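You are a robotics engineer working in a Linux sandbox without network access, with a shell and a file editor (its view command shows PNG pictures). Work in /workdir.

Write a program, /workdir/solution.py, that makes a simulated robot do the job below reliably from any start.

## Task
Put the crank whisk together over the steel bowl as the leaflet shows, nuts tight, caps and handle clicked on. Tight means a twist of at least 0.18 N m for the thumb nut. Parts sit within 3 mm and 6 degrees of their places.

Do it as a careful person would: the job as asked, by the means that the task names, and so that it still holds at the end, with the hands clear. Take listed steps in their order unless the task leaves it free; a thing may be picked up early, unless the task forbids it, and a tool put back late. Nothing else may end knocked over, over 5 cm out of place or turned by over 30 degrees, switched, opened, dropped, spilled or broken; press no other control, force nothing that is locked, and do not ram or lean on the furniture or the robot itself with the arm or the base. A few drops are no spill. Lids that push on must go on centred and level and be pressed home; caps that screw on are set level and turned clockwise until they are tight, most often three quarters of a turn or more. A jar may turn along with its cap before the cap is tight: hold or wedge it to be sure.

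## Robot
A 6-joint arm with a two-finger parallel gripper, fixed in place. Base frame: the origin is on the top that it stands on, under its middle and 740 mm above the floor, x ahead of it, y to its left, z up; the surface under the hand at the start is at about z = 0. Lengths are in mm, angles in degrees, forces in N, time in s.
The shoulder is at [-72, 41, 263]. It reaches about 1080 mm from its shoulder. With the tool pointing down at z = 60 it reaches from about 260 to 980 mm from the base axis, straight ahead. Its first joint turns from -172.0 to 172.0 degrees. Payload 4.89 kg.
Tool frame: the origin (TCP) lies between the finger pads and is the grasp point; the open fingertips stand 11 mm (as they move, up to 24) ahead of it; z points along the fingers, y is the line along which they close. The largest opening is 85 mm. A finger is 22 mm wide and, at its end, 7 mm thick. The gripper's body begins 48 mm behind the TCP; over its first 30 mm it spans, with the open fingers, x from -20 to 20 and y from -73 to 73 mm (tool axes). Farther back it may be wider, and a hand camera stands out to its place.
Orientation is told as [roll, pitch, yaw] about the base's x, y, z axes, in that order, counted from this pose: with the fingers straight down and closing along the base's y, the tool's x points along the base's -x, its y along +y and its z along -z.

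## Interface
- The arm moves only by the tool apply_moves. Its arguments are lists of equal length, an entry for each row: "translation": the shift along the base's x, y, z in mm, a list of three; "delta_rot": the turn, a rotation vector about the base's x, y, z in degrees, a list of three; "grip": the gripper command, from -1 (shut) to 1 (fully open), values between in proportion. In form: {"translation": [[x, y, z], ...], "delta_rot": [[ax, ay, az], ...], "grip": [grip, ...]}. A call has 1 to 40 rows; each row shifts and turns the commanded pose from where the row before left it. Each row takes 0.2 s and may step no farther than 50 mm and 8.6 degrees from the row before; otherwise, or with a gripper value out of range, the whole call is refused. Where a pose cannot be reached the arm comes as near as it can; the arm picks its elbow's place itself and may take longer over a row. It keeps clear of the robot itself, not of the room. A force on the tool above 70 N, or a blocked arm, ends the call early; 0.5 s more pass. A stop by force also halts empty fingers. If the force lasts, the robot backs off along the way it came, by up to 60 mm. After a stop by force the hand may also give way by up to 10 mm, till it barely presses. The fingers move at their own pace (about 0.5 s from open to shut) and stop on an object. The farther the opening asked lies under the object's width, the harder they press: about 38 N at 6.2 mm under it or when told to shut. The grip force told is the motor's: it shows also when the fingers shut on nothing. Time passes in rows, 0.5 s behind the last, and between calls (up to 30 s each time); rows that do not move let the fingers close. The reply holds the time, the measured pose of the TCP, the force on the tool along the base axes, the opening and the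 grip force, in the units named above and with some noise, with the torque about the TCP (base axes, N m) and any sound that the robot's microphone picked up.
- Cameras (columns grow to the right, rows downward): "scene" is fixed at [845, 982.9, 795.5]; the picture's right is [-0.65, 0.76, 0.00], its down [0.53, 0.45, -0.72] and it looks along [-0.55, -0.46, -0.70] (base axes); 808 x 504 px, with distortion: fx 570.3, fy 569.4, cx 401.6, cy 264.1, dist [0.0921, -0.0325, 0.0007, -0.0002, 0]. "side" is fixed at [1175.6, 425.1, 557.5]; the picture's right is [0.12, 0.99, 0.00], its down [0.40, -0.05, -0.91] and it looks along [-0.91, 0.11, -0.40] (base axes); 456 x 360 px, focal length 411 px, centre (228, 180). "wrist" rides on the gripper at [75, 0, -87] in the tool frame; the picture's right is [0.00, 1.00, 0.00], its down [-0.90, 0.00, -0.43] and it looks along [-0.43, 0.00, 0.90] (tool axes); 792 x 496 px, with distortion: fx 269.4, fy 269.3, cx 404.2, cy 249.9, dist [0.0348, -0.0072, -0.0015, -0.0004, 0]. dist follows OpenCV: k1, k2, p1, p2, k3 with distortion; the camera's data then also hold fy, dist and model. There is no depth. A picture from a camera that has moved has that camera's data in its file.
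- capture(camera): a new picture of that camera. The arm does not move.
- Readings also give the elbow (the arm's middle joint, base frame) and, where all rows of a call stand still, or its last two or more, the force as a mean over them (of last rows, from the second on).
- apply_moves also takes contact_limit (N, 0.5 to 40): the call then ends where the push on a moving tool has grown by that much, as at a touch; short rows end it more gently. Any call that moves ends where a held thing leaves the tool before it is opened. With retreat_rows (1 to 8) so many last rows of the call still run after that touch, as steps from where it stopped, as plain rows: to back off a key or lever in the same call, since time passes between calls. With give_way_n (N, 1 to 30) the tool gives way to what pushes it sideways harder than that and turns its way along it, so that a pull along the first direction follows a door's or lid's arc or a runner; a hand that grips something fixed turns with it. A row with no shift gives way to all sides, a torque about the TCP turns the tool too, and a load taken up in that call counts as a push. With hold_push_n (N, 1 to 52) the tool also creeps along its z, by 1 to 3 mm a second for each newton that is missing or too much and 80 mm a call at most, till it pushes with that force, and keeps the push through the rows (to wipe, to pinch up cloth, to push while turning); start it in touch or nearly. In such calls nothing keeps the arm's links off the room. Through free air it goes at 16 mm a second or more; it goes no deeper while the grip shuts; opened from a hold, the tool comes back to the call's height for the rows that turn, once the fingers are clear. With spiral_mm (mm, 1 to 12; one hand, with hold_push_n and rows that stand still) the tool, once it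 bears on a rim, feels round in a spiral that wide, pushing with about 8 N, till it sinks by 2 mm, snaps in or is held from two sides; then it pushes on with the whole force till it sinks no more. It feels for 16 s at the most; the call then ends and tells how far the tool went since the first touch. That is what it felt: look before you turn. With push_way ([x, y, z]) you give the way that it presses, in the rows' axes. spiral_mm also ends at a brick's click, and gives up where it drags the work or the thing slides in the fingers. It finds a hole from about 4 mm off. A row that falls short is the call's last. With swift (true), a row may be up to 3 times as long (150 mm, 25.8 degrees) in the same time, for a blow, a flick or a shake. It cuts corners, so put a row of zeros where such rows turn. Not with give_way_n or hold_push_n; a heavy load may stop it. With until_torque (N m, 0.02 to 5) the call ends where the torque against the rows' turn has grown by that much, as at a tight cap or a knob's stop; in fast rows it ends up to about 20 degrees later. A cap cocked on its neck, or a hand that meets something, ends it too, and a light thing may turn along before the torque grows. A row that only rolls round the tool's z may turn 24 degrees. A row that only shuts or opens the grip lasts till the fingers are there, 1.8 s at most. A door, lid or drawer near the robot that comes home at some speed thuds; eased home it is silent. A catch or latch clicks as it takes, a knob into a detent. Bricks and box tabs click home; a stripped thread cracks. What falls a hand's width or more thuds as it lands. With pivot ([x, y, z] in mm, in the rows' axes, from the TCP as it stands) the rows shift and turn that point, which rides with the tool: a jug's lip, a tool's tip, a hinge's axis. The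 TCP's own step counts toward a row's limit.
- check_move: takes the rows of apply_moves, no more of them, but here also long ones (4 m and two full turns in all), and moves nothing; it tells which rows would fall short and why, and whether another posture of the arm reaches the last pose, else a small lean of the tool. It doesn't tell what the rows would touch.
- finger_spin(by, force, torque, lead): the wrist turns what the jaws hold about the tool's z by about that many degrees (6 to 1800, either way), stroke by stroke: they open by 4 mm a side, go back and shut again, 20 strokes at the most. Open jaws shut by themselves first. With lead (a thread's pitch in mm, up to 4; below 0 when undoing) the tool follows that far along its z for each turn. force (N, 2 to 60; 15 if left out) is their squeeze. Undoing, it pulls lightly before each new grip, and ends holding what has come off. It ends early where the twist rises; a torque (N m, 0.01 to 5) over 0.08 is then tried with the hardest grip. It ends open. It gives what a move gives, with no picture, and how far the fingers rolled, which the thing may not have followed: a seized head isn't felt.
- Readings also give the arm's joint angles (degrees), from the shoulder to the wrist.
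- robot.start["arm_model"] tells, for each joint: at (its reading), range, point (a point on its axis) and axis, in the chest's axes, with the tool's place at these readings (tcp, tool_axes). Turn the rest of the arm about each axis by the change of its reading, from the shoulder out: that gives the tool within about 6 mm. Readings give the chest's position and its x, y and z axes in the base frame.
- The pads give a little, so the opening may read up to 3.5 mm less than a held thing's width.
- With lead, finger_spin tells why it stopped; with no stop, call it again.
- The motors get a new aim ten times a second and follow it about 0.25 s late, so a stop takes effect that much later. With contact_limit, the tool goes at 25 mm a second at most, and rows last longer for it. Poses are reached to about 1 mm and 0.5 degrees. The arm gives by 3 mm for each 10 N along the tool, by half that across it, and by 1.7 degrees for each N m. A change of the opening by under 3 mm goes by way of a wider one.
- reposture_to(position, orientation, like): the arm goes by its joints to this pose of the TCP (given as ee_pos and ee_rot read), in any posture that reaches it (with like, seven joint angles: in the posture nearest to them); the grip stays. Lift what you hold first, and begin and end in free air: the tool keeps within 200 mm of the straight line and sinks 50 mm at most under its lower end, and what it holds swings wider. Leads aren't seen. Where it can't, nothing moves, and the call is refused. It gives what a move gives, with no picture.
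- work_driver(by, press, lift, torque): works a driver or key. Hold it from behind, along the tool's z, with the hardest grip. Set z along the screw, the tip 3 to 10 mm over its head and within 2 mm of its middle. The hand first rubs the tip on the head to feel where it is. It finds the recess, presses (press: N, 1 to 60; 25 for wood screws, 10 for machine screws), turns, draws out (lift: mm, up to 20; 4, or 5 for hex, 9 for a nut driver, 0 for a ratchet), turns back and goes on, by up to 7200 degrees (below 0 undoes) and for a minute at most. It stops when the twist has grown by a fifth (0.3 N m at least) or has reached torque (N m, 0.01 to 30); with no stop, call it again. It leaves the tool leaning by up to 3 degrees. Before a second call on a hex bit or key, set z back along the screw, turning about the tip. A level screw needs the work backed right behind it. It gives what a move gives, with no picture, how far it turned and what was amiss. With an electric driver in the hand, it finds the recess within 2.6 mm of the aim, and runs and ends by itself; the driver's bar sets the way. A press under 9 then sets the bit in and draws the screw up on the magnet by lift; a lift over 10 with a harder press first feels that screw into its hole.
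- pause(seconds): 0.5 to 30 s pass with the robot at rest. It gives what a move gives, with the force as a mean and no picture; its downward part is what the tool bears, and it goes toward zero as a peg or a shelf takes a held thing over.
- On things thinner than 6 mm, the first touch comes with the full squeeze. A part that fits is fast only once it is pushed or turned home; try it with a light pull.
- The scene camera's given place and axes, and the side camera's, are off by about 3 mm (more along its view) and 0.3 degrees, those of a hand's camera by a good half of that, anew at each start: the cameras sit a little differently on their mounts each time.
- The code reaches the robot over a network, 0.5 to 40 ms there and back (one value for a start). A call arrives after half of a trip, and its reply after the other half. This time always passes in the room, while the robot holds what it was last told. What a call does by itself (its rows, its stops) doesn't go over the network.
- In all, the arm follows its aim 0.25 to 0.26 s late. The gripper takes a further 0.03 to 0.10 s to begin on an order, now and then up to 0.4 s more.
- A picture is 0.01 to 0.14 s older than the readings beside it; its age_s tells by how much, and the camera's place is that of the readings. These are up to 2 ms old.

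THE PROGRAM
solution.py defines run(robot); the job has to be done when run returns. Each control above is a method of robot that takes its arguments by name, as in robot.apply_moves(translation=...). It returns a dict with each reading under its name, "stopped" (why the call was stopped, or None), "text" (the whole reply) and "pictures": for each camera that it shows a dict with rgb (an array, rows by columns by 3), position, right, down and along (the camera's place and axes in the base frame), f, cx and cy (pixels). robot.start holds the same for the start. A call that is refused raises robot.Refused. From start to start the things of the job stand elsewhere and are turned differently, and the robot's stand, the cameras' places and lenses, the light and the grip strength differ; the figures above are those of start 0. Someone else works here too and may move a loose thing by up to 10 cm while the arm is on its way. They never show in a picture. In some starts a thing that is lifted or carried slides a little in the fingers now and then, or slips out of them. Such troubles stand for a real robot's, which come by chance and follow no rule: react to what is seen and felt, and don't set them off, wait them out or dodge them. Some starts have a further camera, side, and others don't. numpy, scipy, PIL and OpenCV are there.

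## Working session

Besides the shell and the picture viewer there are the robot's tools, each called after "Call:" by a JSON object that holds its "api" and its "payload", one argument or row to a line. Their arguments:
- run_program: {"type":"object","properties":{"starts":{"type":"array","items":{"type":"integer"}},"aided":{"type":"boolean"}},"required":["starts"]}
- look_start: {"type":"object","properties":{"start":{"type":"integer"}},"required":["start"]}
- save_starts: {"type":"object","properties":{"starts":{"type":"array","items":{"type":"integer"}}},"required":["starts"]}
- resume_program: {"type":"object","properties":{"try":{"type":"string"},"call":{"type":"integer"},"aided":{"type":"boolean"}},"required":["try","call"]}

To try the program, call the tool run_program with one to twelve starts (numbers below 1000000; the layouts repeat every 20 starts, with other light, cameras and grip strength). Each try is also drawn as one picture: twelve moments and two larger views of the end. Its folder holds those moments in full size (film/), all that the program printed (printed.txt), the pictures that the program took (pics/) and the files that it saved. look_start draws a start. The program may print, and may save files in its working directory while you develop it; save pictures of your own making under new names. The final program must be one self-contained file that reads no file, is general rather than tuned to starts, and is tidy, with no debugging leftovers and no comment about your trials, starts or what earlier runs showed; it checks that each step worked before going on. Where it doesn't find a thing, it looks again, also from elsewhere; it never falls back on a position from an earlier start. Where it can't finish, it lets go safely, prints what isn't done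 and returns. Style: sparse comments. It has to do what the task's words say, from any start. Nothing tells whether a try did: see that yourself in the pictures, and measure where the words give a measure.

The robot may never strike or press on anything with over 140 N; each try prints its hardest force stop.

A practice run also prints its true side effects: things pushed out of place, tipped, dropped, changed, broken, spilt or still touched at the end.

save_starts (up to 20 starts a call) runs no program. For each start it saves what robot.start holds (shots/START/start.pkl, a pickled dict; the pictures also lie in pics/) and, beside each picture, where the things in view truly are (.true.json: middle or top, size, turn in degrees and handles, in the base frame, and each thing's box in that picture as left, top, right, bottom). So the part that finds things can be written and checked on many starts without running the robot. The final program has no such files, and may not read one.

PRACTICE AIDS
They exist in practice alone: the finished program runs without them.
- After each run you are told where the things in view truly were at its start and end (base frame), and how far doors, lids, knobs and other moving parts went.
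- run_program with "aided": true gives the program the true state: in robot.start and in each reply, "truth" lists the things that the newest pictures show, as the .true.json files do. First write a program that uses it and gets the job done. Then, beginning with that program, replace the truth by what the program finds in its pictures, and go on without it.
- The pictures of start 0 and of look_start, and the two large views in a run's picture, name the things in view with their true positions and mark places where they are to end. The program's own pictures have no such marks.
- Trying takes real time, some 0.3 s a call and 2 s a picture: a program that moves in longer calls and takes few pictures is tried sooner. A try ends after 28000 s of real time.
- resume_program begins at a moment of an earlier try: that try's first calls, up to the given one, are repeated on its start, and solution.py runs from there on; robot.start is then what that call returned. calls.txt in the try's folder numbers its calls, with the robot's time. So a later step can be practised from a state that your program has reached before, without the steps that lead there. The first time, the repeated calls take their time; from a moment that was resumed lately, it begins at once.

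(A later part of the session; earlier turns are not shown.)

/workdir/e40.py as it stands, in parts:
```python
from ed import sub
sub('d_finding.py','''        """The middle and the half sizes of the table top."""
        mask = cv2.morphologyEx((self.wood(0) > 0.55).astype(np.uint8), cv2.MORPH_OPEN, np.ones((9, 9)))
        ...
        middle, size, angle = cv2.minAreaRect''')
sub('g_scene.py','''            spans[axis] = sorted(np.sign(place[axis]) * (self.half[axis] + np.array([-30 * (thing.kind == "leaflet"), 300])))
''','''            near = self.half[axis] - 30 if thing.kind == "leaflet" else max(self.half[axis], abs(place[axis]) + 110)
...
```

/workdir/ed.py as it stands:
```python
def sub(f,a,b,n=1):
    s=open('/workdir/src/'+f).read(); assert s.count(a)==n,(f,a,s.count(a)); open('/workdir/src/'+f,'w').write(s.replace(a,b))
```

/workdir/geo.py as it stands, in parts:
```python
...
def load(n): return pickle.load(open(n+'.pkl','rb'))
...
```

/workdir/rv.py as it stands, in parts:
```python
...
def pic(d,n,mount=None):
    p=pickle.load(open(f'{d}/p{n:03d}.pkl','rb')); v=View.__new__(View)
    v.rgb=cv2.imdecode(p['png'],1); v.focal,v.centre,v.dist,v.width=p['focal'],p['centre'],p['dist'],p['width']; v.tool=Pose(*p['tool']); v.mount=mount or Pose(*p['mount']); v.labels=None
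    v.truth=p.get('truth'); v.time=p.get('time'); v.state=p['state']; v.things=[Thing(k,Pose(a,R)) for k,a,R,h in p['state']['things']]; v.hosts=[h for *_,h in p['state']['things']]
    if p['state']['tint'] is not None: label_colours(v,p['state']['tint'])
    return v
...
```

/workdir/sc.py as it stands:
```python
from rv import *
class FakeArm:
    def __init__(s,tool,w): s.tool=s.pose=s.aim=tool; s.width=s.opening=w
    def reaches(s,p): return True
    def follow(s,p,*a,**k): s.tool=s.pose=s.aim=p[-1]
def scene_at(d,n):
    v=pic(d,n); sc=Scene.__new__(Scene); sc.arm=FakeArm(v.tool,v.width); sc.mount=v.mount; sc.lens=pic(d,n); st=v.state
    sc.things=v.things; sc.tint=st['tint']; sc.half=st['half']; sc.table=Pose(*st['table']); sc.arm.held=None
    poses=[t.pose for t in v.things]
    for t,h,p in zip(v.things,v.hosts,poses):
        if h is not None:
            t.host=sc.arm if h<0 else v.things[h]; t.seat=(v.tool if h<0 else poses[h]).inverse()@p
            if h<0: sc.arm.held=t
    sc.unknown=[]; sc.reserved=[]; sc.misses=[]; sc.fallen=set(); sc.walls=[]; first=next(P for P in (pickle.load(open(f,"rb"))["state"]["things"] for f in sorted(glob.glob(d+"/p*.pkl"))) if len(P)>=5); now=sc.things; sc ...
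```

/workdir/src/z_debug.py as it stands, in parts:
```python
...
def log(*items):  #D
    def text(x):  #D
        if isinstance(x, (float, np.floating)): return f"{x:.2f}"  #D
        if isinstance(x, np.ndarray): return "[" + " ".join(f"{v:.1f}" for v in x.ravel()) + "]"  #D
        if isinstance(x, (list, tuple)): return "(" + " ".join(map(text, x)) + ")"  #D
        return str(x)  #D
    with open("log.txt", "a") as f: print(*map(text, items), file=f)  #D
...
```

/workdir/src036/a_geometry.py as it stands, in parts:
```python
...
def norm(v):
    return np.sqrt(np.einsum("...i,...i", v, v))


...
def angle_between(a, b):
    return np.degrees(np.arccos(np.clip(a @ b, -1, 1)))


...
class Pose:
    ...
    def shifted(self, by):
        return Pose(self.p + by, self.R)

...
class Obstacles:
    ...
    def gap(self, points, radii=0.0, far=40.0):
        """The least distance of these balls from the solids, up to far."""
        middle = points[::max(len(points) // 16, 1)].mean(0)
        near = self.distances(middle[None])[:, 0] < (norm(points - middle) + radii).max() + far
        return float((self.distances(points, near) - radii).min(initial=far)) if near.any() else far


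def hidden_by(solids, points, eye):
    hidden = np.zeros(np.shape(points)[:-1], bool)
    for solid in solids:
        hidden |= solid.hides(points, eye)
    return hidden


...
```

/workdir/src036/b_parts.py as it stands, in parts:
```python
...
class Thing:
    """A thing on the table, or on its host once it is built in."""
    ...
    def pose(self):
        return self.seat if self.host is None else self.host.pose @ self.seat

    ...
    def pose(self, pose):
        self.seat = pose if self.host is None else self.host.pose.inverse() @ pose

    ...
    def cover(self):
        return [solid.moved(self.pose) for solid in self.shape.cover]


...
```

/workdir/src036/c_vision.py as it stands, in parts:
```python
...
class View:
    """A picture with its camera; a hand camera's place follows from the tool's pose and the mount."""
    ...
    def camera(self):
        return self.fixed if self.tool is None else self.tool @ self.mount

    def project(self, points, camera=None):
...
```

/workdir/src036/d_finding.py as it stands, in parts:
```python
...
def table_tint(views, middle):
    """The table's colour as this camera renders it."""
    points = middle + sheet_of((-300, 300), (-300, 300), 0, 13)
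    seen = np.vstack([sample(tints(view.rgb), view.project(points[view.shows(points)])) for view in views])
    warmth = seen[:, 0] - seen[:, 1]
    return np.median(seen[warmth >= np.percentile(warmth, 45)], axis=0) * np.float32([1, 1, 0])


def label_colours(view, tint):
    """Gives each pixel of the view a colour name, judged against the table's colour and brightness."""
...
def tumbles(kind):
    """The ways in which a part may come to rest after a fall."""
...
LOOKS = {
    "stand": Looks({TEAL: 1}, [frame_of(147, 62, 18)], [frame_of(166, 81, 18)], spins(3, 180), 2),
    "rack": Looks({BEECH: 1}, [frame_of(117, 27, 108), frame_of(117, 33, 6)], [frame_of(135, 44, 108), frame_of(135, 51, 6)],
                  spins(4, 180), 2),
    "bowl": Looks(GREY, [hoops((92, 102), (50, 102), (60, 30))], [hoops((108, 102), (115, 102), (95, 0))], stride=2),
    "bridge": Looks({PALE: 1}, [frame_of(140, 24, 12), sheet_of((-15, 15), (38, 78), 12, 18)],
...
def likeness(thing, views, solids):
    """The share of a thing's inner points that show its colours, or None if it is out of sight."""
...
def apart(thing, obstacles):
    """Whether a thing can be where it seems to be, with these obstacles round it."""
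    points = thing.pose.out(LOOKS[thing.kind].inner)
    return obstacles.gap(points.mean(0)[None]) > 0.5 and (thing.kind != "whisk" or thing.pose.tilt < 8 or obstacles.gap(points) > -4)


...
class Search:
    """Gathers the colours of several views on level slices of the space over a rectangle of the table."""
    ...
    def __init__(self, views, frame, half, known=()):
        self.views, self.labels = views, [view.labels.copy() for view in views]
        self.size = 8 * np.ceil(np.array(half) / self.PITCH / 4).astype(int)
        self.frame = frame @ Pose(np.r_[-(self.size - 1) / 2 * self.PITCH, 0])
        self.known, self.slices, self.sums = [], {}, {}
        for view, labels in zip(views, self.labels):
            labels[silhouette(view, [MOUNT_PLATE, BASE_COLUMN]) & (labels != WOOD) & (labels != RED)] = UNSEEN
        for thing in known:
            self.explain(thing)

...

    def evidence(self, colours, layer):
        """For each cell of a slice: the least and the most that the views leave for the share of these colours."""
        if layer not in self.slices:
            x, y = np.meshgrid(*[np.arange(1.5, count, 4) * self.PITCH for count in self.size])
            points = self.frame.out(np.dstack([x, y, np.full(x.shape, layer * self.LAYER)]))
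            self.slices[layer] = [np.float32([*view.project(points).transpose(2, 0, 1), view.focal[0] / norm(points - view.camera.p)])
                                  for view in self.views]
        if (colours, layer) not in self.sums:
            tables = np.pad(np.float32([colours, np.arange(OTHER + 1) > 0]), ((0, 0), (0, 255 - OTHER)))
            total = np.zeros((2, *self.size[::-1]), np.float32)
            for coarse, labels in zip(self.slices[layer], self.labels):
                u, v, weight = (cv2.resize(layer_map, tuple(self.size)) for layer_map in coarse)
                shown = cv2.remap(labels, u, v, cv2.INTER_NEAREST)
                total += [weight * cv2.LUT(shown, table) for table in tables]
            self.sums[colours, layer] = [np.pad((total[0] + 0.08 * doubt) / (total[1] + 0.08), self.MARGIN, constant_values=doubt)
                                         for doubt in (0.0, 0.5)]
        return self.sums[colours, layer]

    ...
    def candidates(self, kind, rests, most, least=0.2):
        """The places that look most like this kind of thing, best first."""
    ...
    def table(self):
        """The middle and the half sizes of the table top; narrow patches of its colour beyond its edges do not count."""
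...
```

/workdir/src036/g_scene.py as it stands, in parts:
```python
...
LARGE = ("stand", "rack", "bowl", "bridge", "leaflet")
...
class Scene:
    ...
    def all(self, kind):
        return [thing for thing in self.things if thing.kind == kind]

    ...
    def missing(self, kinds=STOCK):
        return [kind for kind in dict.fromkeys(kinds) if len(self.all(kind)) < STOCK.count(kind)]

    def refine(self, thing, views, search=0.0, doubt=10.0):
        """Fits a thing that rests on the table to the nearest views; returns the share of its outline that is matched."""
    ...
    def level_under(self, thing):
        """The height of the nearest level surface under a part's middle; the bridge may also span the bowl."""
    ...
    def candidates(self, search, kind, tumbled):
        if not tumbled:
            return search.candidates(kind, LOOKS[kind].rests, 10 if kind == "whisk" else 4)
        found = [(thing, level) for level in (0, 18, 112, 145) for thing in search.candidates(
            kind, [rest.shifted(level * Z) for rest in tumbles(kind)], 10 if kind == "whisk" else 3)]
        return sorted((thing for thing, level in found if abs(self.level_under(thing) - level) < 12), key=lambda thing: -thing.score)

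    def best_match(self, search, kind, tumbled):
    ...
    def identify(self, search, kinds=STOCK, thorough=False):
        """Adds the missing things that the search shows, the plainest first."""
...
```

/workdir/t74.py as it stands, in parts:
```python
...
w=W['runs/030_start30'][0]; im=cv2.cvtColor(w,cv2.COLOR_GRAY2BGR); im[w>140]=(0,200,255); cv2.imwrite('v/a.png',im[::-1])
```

```bash
cd /workdir && cat > t93.py <<'E'
# offline re-run of the survey's identify step on stored runs:  t93.py out.pkl runs...
from sc import *
import time,json,dev
def survey_views(d):
    L=open(d+'/log.txt').read().split('== ring')[0]
    ns=lambda s:[int(l.split()[1]) for l in s.splitlines() if l.strip().startswith('pic ')]
    m=max(ns(L.split('mount')[0])); sc,v=scene_at(d,max(ns(L))+1)
    views=[pic(d,k,sc.mount) for k in range(1,m+1)]
    for q in views: label_colours(q,sc.tint)
    for name in ('scene','side'):
        fs=sorted(glob.glob(f'{d}/pics/0*_{name}.png'))[1:2]
        for f in fs:
            P=json.load(open(f[:-3]+'json')); P['rgb']=cv2.imread(f)[...,::-1]; q=View(P); views.append(label_colours(q,table_tint([q],sc.table.p)))
    return sc,views
if __name__=='__main__':
  out={}
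  for d in sys.argv[2:]:
    sc,views=survey_views(d); was=list(sc.things); sc.things=[t for t in was if t.kind in LARGE]
    rec=[]; dev.log=lambda *a:rec.append(a) if a[0].strip()=='candidate' else None
    t0=time.process_time(); sc.identify(Search(views,sc.table,sc.half,sc.things)); t1=time.process_time()-t0
    new=[(t.kind,t.pose.p.round().tolist(),round(t.pose.tilt)) for t in sc.things if not any(w.kind==t.kind and norm(w.pose.p-t.pose.p)<10 for w in was)]
    W=[r for r in rec if r[1]=='whisk']; sure=lambda r:r[4]+2*r[5]-.5
    good=[max([sure(r) for r in W if norm(r[2]-t.pose.p)<1],default=0) for t in sc.all('whisk')]
    bad=max([sure(r) for r in W if all(norm(r[2]-t.pose.p)>15 for t in sc.all('whisk'))],default=0)
    low=min((r[4]+r[5],r[1]) for t in sc.things for r in rec if r[1]==t.kind!='whisk' and norm(r[2]-t.pose.p)<.01)
    print(d.split('/')[-1],'L%d'%(int(d.split('start')[-1])%20),len(views),'miss',sc.missing(),'new',new,'good',np.round(good,2),'bad %.2f n %d low %.2f %s t %.1f'%(bad,len(W),*low,t1),flush=True)
E
ls -d runs/03[1-7]_start* | awk -F'start' '{l=$2%20; if(l==0||l==2||l==6||l==7||l==8||l==12||l==16||l==17||l==4) print}' > /tmp/hard.txt; wc -l /tmp/hard.txt
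export OMP_NUM_THREADS=1 OPENBLAS_NUM_THREADS=1
(python3 t93.py x $(sed -n '1~2p' /tmp/hard.txt) > /tmp/o1.txt 2>&1 & python3 t93.py x $(sed -n '2~2p' /tmp/hard.txt) > /tmp/o2.txt 2>&1; wait); sort -k2,2V /tmp/o1.txt /tmp/o2.txt | tee /tmp/base.txt
```

```text
34 /tmp/hard.txt
031_start40 L0 16 miss ['whisk'] new [] good [1.15] bad 0.74 n 21 low 1.30 crank t 8.1
034_start0 L0 23 miss [] new [] good [1.37 1.05] bad 0.32 n 21 low 1.06 gear t 10.3
035_start60 L0 16 miss [] new [] good [1.34 1.21] bad 0.00 n 2 low 1.23 crank t 4.7
035_start80 L0 16 miss [] new [] good [1.51 1.36] bad 0.00 n 2 low 1.16 crank t 4.5
031_start42 L2 16 miss [] new [] good [1.31 1.21] bad 0.00 n 3 low 1.26 funnel t 5.4
032_start2 L2 16 miss [] new [] good [1.16 1.  ] bad 1.32 n 21 low 1.33 nut t 11.0
034_start2 L2 16 miss [] new [] good [1.24 1.23] bad 0.00 n 2 low 1.24 nut t 5.1
035_start62 L2 16 miss [] new [] good [1.33 0.84] bad 0.47 n 21 low 1.28 nut t 11.9
037_start82 L2 18 miss [] new [] good [1.13 0.77] bad 0.46 n 21 low 1.20 nut t 12.8
031_start44 L4 16 miss [] new [('cap', [424.0, -338.0, 0.0], 0)] good [1.24 1.23] bad 0.00 n 2 low 1.07 cap t 5.0
032_start4 L4 16 miss [] new [] good [1.24 1.26] bad 0.00 n 2 low 1.31 crank t 5.1
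034_start4 L4 16 miss [] new [] good [1.28 1.28] bad 0.00 n 2 low 1.31 handle t 4.7
036_start64 L4 16 miss ['cap'] new [] good [1.28 1.31] bad 0.00 n 2 low 1.26 crank t 5.2
037_start84 L4 18 miss [] new [] good [1.31 1.05] bad 0.46 n 22 low 1.03 cap t 13.6
031_start46 L6 31 miss [] new [('cap', [768.0, -440.0, 0.0], 0)] good [1.16 0.89] bad 0.34 n 21 low 1.09 crank t 13.2
032_start6 L6 16 miss [] new [] good [1.33 1.26] bad 0.00 n 2 low 1.42 funnel t 5.1
034_start6 L6 16 miss [] new [] good [1.38 0.81] bad 0.36 n 21 low 1.35 crank t 10.0
036_start66 L6 16 miss [] new [] good [1.36 1.09] bad 0.38 n 21 low 1.35 crank t 9.8
037_start86 L6 18 miss [] new [] good [1.41 1.31] bad 0.00 n 2 low 1.21 nut t 4.7
031_start47 L7 16 miss [] new [] good [1.35 1.1 ] bad 0.00 n 2 low 1.42 nut t 5.1
032_start7 L7 16 miss [] new [] good [1.08 0.96] bad 0.37 n 30 low 1.18 nut t 13.7
034_start7 L7 23 miss ['whisk'] new [] good [1.32] bad 0.63 n 21 low 1.28 nut t 10.6
036_start67 L7 16 miss [] new [] good [1.18 1.02] bad 0.45 n 21 low 1.23 nut t 9.7
037_start87 L7 25 miss [] new [] good [1.18 0.98] bad 0.34 n 21 low 1.23 nut t 12.5
031_start48 L8 16 miss [] new [] good [1.31 1.43] bad 0.67 n 18 low 1.31 nut t 11.8
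035_start68 L8 16 miss [] new [] good [1.33 1.22] bad 0.44 n 20 low 1.35 handle t 12.3
037_start88 L8 18 miss [] new [('whisk', [654.0, 455.0, 113.0], 4)] good [1.26 1.22] bad 0.17 n 6 low 1.30 crank t 6.7
033_start52 L12 16 miss ['whisk'] new [] good [1.6] bad 0.52 n 21 low 1.40 funnel t 12.4
035_start72 L12 16 miss [] new [] good [1.56 1.24] bad 0.00 n 2 low 1.48 nut t 5.2
033_start56 L16 16 miss [] new [('whisk', [91.0, 669.0, 92.0], 27)] good [1.16 1.16] bad 0.00 n 2 low 1.17 crank t 4.9
036_start76 L16 16 miss [] new [] good [1.34 1.21] bad -0.01 n 4 low 1.23 crank t 5.3
033_start57 L17 16 miss [] new [] good [1.17 1.4 ] bad 0.00 n 2 low 1.35 nut t 5.2
034_start57 L17 16 miss [] new [] good [1.28 1.45] bad 0.00 n 2 low 1.35 funnel t 5.1
035_start77 L17 16 miss [] new [] good [1.38 1.21] bad 0.00 n 2 low 1.29 gear t 5.1
```

```bash
cd /workdir && python3 - <<'E'
from ed import sub
sub('d_finding.py','''        self.known, self.slices, self.sums = [], {}, {}
''','''        self.known, self.slices, self.sums = [], {}, {}
        self.screens = [solid for thing in known if thing.kind == "rack" for solid in thing.cover]
''')
sub('d_finding.py','''            self.slices[layer] = [np.float32([*view.project(points).transpose(2, 0, 1), view.focal[0] / norm(points - view.camera.p)])
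                                  for view in self.views]
''','''            self.slices[layer] = [np.float32([*view.project(points).transpose(2, 0, 1), self.sharpness(view, points)]) for view in self.views]
''')
sub('d_finding.py','''    def evidence(self, colours, layer):
''','''    def sharpness(self, view, points):
        return view.focal[0] / norm(points - view.camera.p) * ~hidden_by(self.screens, points, view.camera.p)

    def evidence(self, colours, layer):
''')
E
cat > t93.sh <<'E'
export OMP_NUM_THREADS=1 OPENBLAS_NUM_THREADS=1
f=${1:-/tmp/hard.txt}
(python3 t93.py x $(sed -n '1~2p' $f) > /tmp/o1.txt 2>&1 & python3 t93.py x $(sed -n '2~2p' $f) > /tmp/o2.txt 2>&1; wait); sort -k2,2V /tmp/o1.txt /tmp/o2.txt | sed 's/miss \[\] //; s/new \[\] //'
E
bash t93.sh
```

```text
031_start40 L0 16 miss ['whisk'] good [1.15] bad 0.74 n 21 low 1.30 crank t 11.0
034_start0 L0 23 good [1.37 1.04] bad 0.32 n 21 low 1.05 gear t 13.5
035_start60 L0 16 good [1.34 1.21] bad 0.00 n 2 low 1.24 crank t 7.2
035_start80 L0 16 good [1.51 1.3 ] bad 0.00 n 2 low 1.16 crank t 6.8
031_start42 L2 16 good [1.31 1.27] bad 0.00 n 3 low 1.26 funnel t 8.1
032_start2 L2 16 good [1.16 1.03] bad 0.49 n 21 low 1.33 nut t 13.6
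034_start2 L2 16 good [1.24 1.26] bad 0.00 n 2 low 1.24 nut t 7.5
035_start62 L2 16 good [1.33 1.23] bad 0.00 n 3 low 1.31 nut t 7.9
037_start82 L2 18 good [1.13 0.92] bad 0.42 n 21 low 1.20 nut t 16.5
031_start44 L4 16 new [('cap', [424.0, -338.0, 0.0], 0)] good [1.25 1.24] bad 0.00 n 2 low 1.07 cap t 7.8
032_start4 L4 16 good [1.26 1.26] bad 0.00 n 2 low 1.31 crank t 7.5
034_start4 L4 16 good [1.28 1.29] bad 0.00 n 2 low 1.30 handle t 7.9
036_start64 L4 16 miss ['cap'] good [1.32 1.31] bad 0.00 n 2 low 1.26 crank t 7.6
037_start84 L4 18 good [1.31 1.06] bad 0.48 n 22 low 1.03 cap t 16.5
031_start46 L6 31 new [('cap', [768.0, -440.0, 0.0], 0)] good [1.16 0.77] bad 0.22 n 21 low 1.09 crank t 18.6
032_start6 L6 16 miss ['whisk'] good [1.33] bad 0.51 n 21 low 1.42 funnel t 10.8
034_start6 L6 16 good [1.38 0.81] bad 0.27 n 21 low 1.34 crank t 12.4
036_start66 L6 16 good [1.36 1.04] bad 0.38 n 21 low 1.35 crank t 12.4
037_start86 L6 18 good [1.41 1.36] bad 0.00 n 2 low 1.21 nut t 8.1
031_start47 L7 16 good [1.36 1.12] bad 0.00 n 2 low 1.42 nut t 7.9
032_start7 L7 16 good [1.09 0.96] bad 0.39 n 30 low 1.18 nut t 17.1
034_start7 L7 23 miss ['whisk'] good [1.35] bad 0.63 n 21 low 1.28 nut t 16.2
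036_start67 L7 16 good [1.2  0.94] bad 0.57 n 21 low 1.23 nut t 12.6
037_start87 L7 25 good [1.18 0.98] bad 0.26 n 21 low 1.23 nut t 16.9
031_start48 L8 16 miss ['whisk'] good [1.43] bad 0.67 n 21 low 1.31 nut t 15.3
035_start68 L8 16 miss ['whisk'] good [1.34] bad 0.28 n 21 low 1.35 handle t 10.8
037_start88 L8 18 miss ['whisk'] good [1.26] bad 0.20 n 21 low 1.30 crank t 11.8
033_start52 L12 16 miss ['whisk'] good [1.6] bad 0.73 n 21 low 1.40 funnel t 14.1
035_start72 L12 16 good [1.56 0.83] bad 0.51 n 21 low 1.48 nut t 15.2
033_start56 L16 16 new [('whisk', [91.0, 669.0, 92.0], 27)] good [1.16 1.16] bad 0.00 n 2 low 1.17 crank t 7.5
036_start76 L16 16 good [1.34 1.19] bad 0.32 n 6 low 1.24 crank t 8.9
033_start57 L17 16 good [1.17 1.41] bad 0.00 n 2 low 1.35 nut t 7.8
034_start57 L17 16 good [1.28 1.45] bad 0.00 n 2 low 1.35 funnel t 8.0
035_start77 L17 16 good [1.38 1.21] bad 0.00 n 2 low 1.29 gear t 7.4
```

```bash
cd /workdir && cp src036/d_finding.py src/d_finding.py && diff -r src src036; cat > t94.py <<'E'
from t93 import *
for d,ref in (('031_start40','035_start60'),('034_start7','036_start67'),('033_start52','035_start72'),('037_start82','034_start2'),('034_start6','037_start86'),('031_start46','037_start86'),('037_start88','035_start68')):
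    d='runs/'+d; sc,views=survey_views(d); sr,_=survey_views('runs/'+ref)
    rack=sc.all('rack')[0]
    w=min(sr.all('whisk'),key=lambda t:norm(t.pose.p-rack.pose.p))
    sc.things=[t for t in sc.things if not(t.kind=='whisk' and norm(t.pose.p-w.pose.p)<40)]
    S=Search(views,sc.table,sc.half,sc.things)
    print(d,w.pose.p,w.pose.tilt,'rack off',rack.pose.p-sr.all('rack')[0].pose.p,'like',likeness(w,views,sc.cover()))
    t=Thing('whisk',w.pose); print('  from truth',sc.refine(t,views,6),t.pose.p-w.pose.p,apart(t,Obstacles(sc.cover())),Obstacles(sc.cover()).gap(t.pose.out(LOOKS['whisk'].inner)))
    for i,c in enumerate(S.candidates('whisk',LOOKS['whisk'].rests,30)):
        if norm(c.pose.p-w.pose.p)<40:
            p=c.pose; m=sc.refine(c,views,6); print('  ',i,p.p-w.pose.p,round(p.tilt),round(angle_between(p.axis,w.pose.axis)),c.score,round(m,2),c.pose.p-w.pose.p)
E
python3 t94.py; sed -n 120,230p src/c_vision.py
```

```text
runs/031_start40 [280.42 928.37  95.42] 17.57813420119471 rack off [-2.23 -1.68  0.  ] like 0.8135593220338984
  from truth 0.3918587974919618 [-0.51  0.62  0.  ] True 7.78607177734375
   0 [ 3.76  1.08 -0.41] 18 8 0.545 0.35 [-0.07  0.3  -0.41]
   2 [-2.6   3.21 -0.41] 18 29 0.512 0.25 [-0.01  0.93 -0.41]
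   10 [ -8.95  13.83 -31.18] 55 41 0.341 0.22 [ -8.95  13.83 -31.18]
   25 [ 14.38  11.66 -31.18] 55 71 0.322 0.17 [ 14.38  11.66 -31.18]
runs/034_start7 [ 897.15 -274.69   30.9 ] 80.73830021149313 rack off [0.45 0.44 0.  ] like 0.7161803713527851
  from truth 0.4784408911110315 [ 0.   -0.92  0.08] True 3.170325517654419
   0 [ 7.4  -1.8  -6.29] 85 8 0.482 0.27 [ 8.84 -2.36 -6.29]
   1 [-9.57 -1.84  0.76] 80 139 0.42 0.17 [-9.57 -1.84  0.76]
   7 [-1.08 -1.82  0.76] 80 94 0.355 0.28 [ 1.53 -7.72  0.36]
   13 [ -1.06 -10.31   0.76] 80 83 0.343 0.17 [ -1.06 -10.31   0.76]
   18 [-5.35  6.65  0.76] 80 161 0.335 0.21 [-5.35  6.65  0.76]
runs/033_start52 [641.86 475.07  24.6 ] 85.0 rack off [1.78 0.26 0.  ] like 0.7524509803921569
  from truth 0.5220148512874456 [0.33 1.   0.  ] True 7.495564937591553
   0 [-12.43   1.59   7.05] 80 5 0.498 0.26 [-6.9  -1.75  0.  ]
   3 [5.57 1.59 0.  ] 85 169 0.412 0.24 [5.57 1.59 0.  ]
   5 [14.57 10.59  0.  ] 85 14 0.383 0.2 [14.57 10.59  0.  ]
   6 [-0.43  1.59  0.  ] 85 31 0.372 0.28 [-0.6   4.31  0.  ]
   21 [-6.43  7.59  7.05] 80 61 0.327 0.18 [-6.43  7.59  7.05]
   24 [-3.43  7.59  7.05] 80 131 0.323 0.2 [-3.43  7.59  7.05]
runs/037_start82 [ 857.75 -251.62   31.39] 79.1115780280738 rack off [ 1.1  -0.86  0.  ] like 0.6391184573002755
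  from truth 0.5852260654046686 [-0.04 -0.48  0.53] True 3.7183704376220703
   0 [-0.53 -3.24 -6.79] 85 137 0.475 0.36 [ -1.18 -11.99  -6.79]
   1 [ 5.83 -5.37 -6.79] 85 14 0.446 0.41 [ 7.76 -0.56 -6.79]
   2 [ 1.59 -9.61 -6.79] 85 159 0.42 0.35 [-2.2  -9.89 -6.79]
   7 [27.04 20.09 -6.79] 85 14 0.336 0.31 [23.59 15.48 -6.79]
   8 [-13.26  -7.49   0.26] 80 23 0.336 0.27 [-13.    -5.9   -6.79]
   13 [10.07  3.12 -6.79] 85 66 0.331 0.29 [15.31  5.01 -6.79]
   25 [ 7.95 30.7  -6.79] 85 94 0.314 0.24 [ 7.95 30.7  -6.79]
runs/034_start6 [ 774.73 -180.01   95.73] 17.724522261041493 rack off [ 0.81 -0.26  0.  ] like 0.5819672131147541
  from truth 0.6592750448976928 [-0.01  0.15  0.21] True 4.6516313552856445
   0 [-5.25  2.94 -0.72] 18 22 0.445 0.43 [-1.28 -0.72 -1.01]
   20 [ 5.36  5.04 -0.72] 18 27 0.329 0.39 [0.37 0.34 0.76]
runs/031_start46 [ 774.73 -180.01   95.73] 17.724522261041493 rack off [-0.72  0.04  0.  ] like 0.6060606060606061
  from truth 0.46988309424559366 [-0.35 -0.33  0.11] True 4.566198348999023
   1 [ 1.81  2.18 -0.72] 18 3 0.4 0.49 [ 0.09 -0.34 -0.67]
   23 [ 3.95  8.54 -0.72] 18 31 0.327 0.21 [ 3.95  8.54 -0.72]
runs/037_start88 [656.79 454.4  111.7 ] 0.18919229280641653 rack off [-2.34  0.72  0.  ] like 0.7972972972972973
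  from truth 0.6188355448666741 [-2.36  0.82  0.2 ] True -0.10809326171875
   4 [-1.08  6.89  0.3 ] 0 0 0.342 0.69 [-2.72  0.86  1.17]

def swings(*axes, lever=ZERO):
    """Turns about a pivot from which the shape's origin lies at lever."""
    return np.c_[np.radians(np.cross(axes, lever)), axes]


def dangling(pose, tool):
    """The twists by which a part that is held by its rim may give way."""
    closing, lever = tool.R[:, 1], pose.p - tool.p
    return np.r_[swings(Z, unit(cross(Z, closing)), lever=lever), slides(Z), swings(closing, lever=lever)]


def fit(shape, pose, views, ways, solids=(), search=0.0, creases=False, doubt=10.0):
    """Moves a shape along the given twists, by about doubt at most, till its outline lies on the pictures' edges.

    The first two twists are searched over a wider range. Returns the pose and the share of the outline that is matched."""
    def traces(reach):
        found = [Trace(view, shape, pose, solids, reach, creases) for view in views]
        found = [trace for trace in found if len(trace.place)]
        return found, [trace.slopes(pose, ways) for trace in found]

    if search:
        nearest = min(norm(view.camera.p - pose.p) for view in views)
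        pitch = nearest / views[0].focal[0]
        found, slopes = traces(np.ceil(1.5 * search / pitch) + 2)
        steps = np.linspace(-search, search, 2 * int(min(np.ceil(search / pitch), 16)) + 1)
        grid = np.array(list(itertools.product(steps, repeat=len(ways[:2]))))
        grid = grid[norm(grid) <= search + 1e-6]
        if found:
            worth = sum(trace.score(grid @ slope[:, :2].T) for trace, slope in zip(found, slopes))
            worth *= 1 - 0.08 * (norm(grid) / search) ** 2
            pose = pose.nudged(grid[worth.argmax()] @ ways[:2])
    matched, gone = 0.0, np.zeros(len(ways))
    for spread in (3.0, 2.0, 1.2, 1.0):
        found, slopes = traces(np.ceil(2 * spread))
        if sum(len(trace.place) for trace in found) < 12:
            return pose, 0.0
        offsets, weights = np.hstack([trace.nearest_edges(spread) for trace in found])
        jacobian = np.c_[np.vstack(slopes), np.ones(len(offsets))]
        prior = len(offsets) * np.r_[0.006 / np.square(doubt) * np.ones(len(ways)), 0.02]
        step = robust_step(jacobian, offsets, weights, 0.5 * spread, prior, np.r_[gone, 0])
        pose, gone = pose.nudged(step[:-1] @ ways), gone + step[:-1]
        matched = np.mean(weights * (np.abs(offsets - jacobian @ step) < 0.8))
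    return pose, matched


def best_fit(shape, poses, *arguments, **options):
    return max((fit(shape, pose, *arguments, **options) for pose in poses), key=lambda item: item[1])


def calibrate(mount, views, things):
    """Finds how the hand camera sits on the tool from several views of upright things; changes mount and their poses."""
    for spread in (4.0, 3.0, 2.0, 1.2, 1.0, 1.0):
        blocks, edges = [], []
        for index, thing in enumerate(things):
            others = [solid for other in things if other is not thing for solid in other.cover]
            for trace in (Trace(view, thing.shape, thing.pose, others, np.ceil(2 * spread)) for view in views):
                if len(trace.place):
                    block = np.zeros((len(trace.place), 6 + 4 * len(things)))
                    block[:, :6] = 20 * np.array([trace.shift(thing.pose, trace.view.tool @ mount.nudged(0.05 * way)) for way in FREE]).T
                    block[:, 6 + 4 * index:10 + 4 * index] = np.c_[trace.slopes(thing.pose, SLIDE_TURN), np.ones(len(block))]
                    blocks.append(block)
                    edges.append(trace.nearest_edges(spread))
        step = robust_step(np.vstack(blocks), *np.hstack(edges), 0.5 * spread, np.r_[0.1, 0.1, 0.1, 5, 5, 5, [0.02, 0.02, 0.02, 5] * len(things)])
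        better = mount.nudged(step[:6])
        mount.p, mount.R = better.p, better.R
        for thing, own in zip(things, step[6:].reshape(-1, 4)):
            thing.pose = thing.pose.nudged(own[:3] @ SLIDE_TURN)
```

```bash
cd /workdir && python3 - <<'E'
from ed import sub
sub('g_scene.py','''        if not tumbled:
            return search.candidates(kind, LOOKS[kind].rests, 10 if kind == "whisk" else 4)
        found = [(thing, level) for level in (0, 18, 112, 145) for thing in search.candidates(
            kind, [rest.shifted(level * Z) for rest in tumbles(kind)], 10 if kind == "whisk" else 3)]
        return sorted((thing for thing, level in found if abs(self.level_under(thing) - level) < 12), key=lambda thing: -thing.score)
''','''        """Likely places, best first; each tilt of a whisk has its own, as the rack hides more of some than of others."""
        rests = tumbles(kind) if tumbled else LOOKS[kind].rests
        groups = [list(group) for _, group in itertools.groupby(rests, lambda rest: kind == "whisk" and round(rest.tilt))]
        found = [thing for level in (0, 18, 112, 145)[:4 if tumbled else 1] for group in groups
                 for thing in search.candidates(kind, [rest.shifted(level * Z) for rest in group], 3 if tumbled or groups[1:] else 4)
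                 if not tumbled or abs(self.level_under(thing) - level) < 12]
        return sorted(found, key=lambda thing: -thing.score)
''')
E
bash t93.sh
```

```text
031_start40 L0 16 miss ['whisk'] good [1.15] bad 0.74 n 31 low 1.30 crank t 11.1
034_start0 L0 23 good [1.37 1.05] bad 0.32 n 28 low 1.06 gear t 13.2
035_start60 L0 16 good [1.34 1.21] bad 0.00 n 2 low 1.23 crank t 5.7
035_start80 L0 16 good [1.51 1.36] bad 0.00 n 2 low 1.16 crank t 4.8
031_start42 L2 16 good [1.31 1.21] bad 0.00 n 4 low 1.26 funnel t 6.8
032_start2 L2 16 new [('whisk', [876.0, -244.0, 22.0], 82)] good [1.16 1.02] bad 1.00 n 31 low 1.33 nut t 13.0
034_start2 L2 16 good [1.24 1.23] bad 0.00 n 2 low 1.24 nut t 6.1
035_start62 L2 16 good [1.33 1.21] bad 0.00 n 3 low 1.30 nut t 6.8
037_start82 L2 18 good [1.13 1.08] bad 0.57 n 31 low 1.20 nut t 12.3
031_start44 L4 16 new [('cap', [424.0, -338.0, 0.0], 0)] good [1.24 1.23] bad 0.00 n 2 low 1.07 cap t 6.6
032_start4 L4 16 good [1.24 1.26] bad 0.00 n 2 low 1.31 crank t 5.9
034_start4 L4 16 good [1.28 1.28] bad 0.00 n 2 low 1.31 handle t 6.3
036_start64 L4 16 miss ['cap'] good [1.28 1.31] bad 0.00 n 2 low 1.26 crank t 4.9
037_start84 L4 18 good [1.31 1.05] bad 0.46 n 33 low 1.03 cap t 13.6
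031_start46 L6 31 new [('cap', [768.0, -440.0, 0.0], 0)] good [1.16 0.89] bad 0.28 n 28 low 1.09 crank t 18.3
032_start6 L6 16 good [1.33 1.26] bad 0.00 n 2 low 1.42 funnel t 5.9
034_start6 L6 16 good [1.38 0.81] bad 0.36 n 27 low 1.35 crank t 13.7
036_start66 L6 16 good [1.36 1.09] bad 0.38 n 30 low 1.35 crank t 11.4
037_start86 L6 18 good [1.41 1.31] bad 0.00 n 2 low 1.21 nut t 4.7
031_start47 L7 16 good [1.35 1.1 ] bad 0.00 n 2 low 1.42 nut t 6.4
032_start7 L7 16 good [1.08 0.99] bad 0.43 n 45 low 1.18 nut t 16.5
034_start7 L7 23 good [1.32 0.91] bad 0.33 n 31 low 1.28 nut t 15.9
036_start67 L7 16 good [1.18 1.17] bad 0.00 n 3 low 1.23 nut t 5.5
037_start87 L7 25 good [1.18 0.98] bad 0.14 n 31 low 1.23 nut t 15.7
031_start48 L8 16 good [1.23 1.32] bad 0.00 n 3 low 1.31 nut t 6.4
035_start68 L8 16 good [1.33 1.2 ] bad 0.61 n 11 low 1.35 handle t 8.2
037_start88 L8 18 new [('whisk', [654.0, 455.0, 113.0], 4)] good [1.26 1.22] bad 0.17 n 7 low 1.30 crank t 6.6
033_start52 L12 16 new [('whisk', [642.0, 476.0, 25.0], 85)] good [1.6  1.08] bad 0.40 n 31 low 1.40 funnel t 15.4
035_start72 L12 16 good [1.56 1.24] bad 0.00 n 2 low 1.48 nut t 6.0
033_start56 L16 16 new [('whisk', [91.0, 669.0, 92.0], 27)] good [1.16 1.16] bad 0.00 n 2 low 1.17 crank t 6.3
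036_start76 L16 16 good [1.34 1.21] bad -0.01 n 4 low 1.23 crank t 5.3
033_start57 L17 16 good [1.17 1.4 ] bad 0.00 n 2 low 1.35 nut t 6.3
034_start57 L17 16 good [1.28 1.45] bad 0.00 n 2 low 1.35 funnel t 6.4
035_start77 L17 16 good [1.38 1.21] bad 0.00 n 2 low 1.29 gear t 5.2
```

```bash
cd /workdir && sed -i "s/m=max(ns(L.split('mount')\[0\]));/m=max(ns(L if os.environ.get('ALL') else L.split('mount')[0]));/" t93.py && ALL=1 bash t93.sh
```

```text
031_start40 L0 19 miss ['whisk'] good [1.12] bad 0.73 n 31 low 1.22 crank t 10.3
034_start0 L0 29 good [1.24 1.08] bad 0.31 n 27 low 0.96 gear t 14.1
035_start60 L0 22 good [1.31 1.3 ] bad 0.00 n 2 low 1.17 gear t 5.9
035_start80 L0 22 good [1.4  1.06] bad 0.34 n 31 low 1.17 gear t 12.9
031_start42 L2 21 good [1.37 1.26] bad 0.00 n 2 low 1.16 funnel t 6.3
032_start2 L2 22 good [1.2  1.17] bad 0.31 n 3 low 1.23 funnel t 6.7
034_start2 L2 21 good [1.21 1.17] bad 0.00 n 3 low 1.23 funnel t 6.3
035_start62 L2 22 good [1.35 1.08] bad 0.37 n 31 low 1.22 crank t 14.5
037_start82 L2 24 good [1.29 1.04] bad 0.46 n 31 low 1.18 crank t 14.4
031_start44 L4 22 new [('cap', [424.0, -339.0, 0.0], 0)] good [1.21 1.15] bad 0.00 n 2 low 1.21 handle t 6.5
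032_start4 L4 22 good [1.19 1.23] bad 0.00 n 2 low 1.27 handle t 6.5
034_start4 L4 22 good [1.32 1.3 ] bad 0.00 n 2 low 1.25 handle t 6.0
036_start64 L4 22 new [('cap', [424.0, -339.0, 0.0], 0)] good [1.44 1.39] bad 0.00 n 2 low 1.20 cap t 6.3
037_start84 L4 24 good [1.23 1.08] bad 0.39 n 33 low 1.18 handle t 15.3
031_start46 L6 37 new [('cap', [769.0, -439.0, 0.0], 0)] good [1.24 1.21] bad 0.18 n 4 low 1.06 crank t 12.2
032_start6 L6 22 good [1.26 1.25] bad 0.00 n 2 low 1.29 crank t 6.2
034_start6 L6 22 good [1.3  0.78] bad 0.21 n 31 low 1.22 crank t 14.9
036_start66 L6 22 good [1.2 1.2] bad 0.00 n 2 low 1.12 crank t 6.5
037_start86 L6 24 good [1.31 1.37] bad 0.00 n 2 low 1.22 crank t 6.8
031_start47 L7 22 good [1.35 1.2 ] bad 0.00 n 2 low 1.33 funnel t 6.6
032_start7 L7 21 miss ['whisk'] good [1.1] bad 0.59 n 45 low 1.18 nut t 17.0
034_start7 L7 27 good [1.19 0.85] bad 0.34 n 31 low 1.28 nut t 14.6
036_start67 L7 22 good [1.21 0.85] bad 0.42 n 31 low 1.23 nut t 14.9
037_start87 L7 31 miss ['whisk'] good [1.06] bad 0.47 n 45 low 1.21 crank t 23.1
031_start48 L8 22 good [1.32 1.39] bad 0.32 n 3 low 1.31 handle t 6.5
035_start68 L8 22 good [1.32 1.4 ] bad 0.20 n 6 low 1.27 handle t 7.6
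037_start88 L8 21 new [('whisk', [654.0, 455.0, 113.0], 4)] good [1.22 1.22] bad 0.28 n 7 low 1.28 handle t 7.6
033_start52 L12 19 new [('whisk', [642.0, 476.0, 25.0], 85)] good [1.5  1.08] bad 0.36 n 31 low 1.39 crank t 13.9
035_start72 L12 21 good [1.46 1.07] bad 0.56 n 31 low 1.35 crank t 13.6
033_start56 L16 37 good [1.02 0.91] bad 0.25 n 45 low 1.16 nut t 21.7
036_start76 L16 30 good [1.18 0.87] bad 0.28 n 27 low 1.24 crank t 15.3
033_start57 L17 22 good [1.29 1.43] bad 0.00 n 2 low 1.22 funnel t 6.2
034_start57 L17 21 good [1.28 1.39] bad 0.00 n 2 low 1.37 handle t 5.9
035_start77 L17 22 good [1.45 1.19] bad 0.00 n 2 low 1.29 handle t 6.4
```

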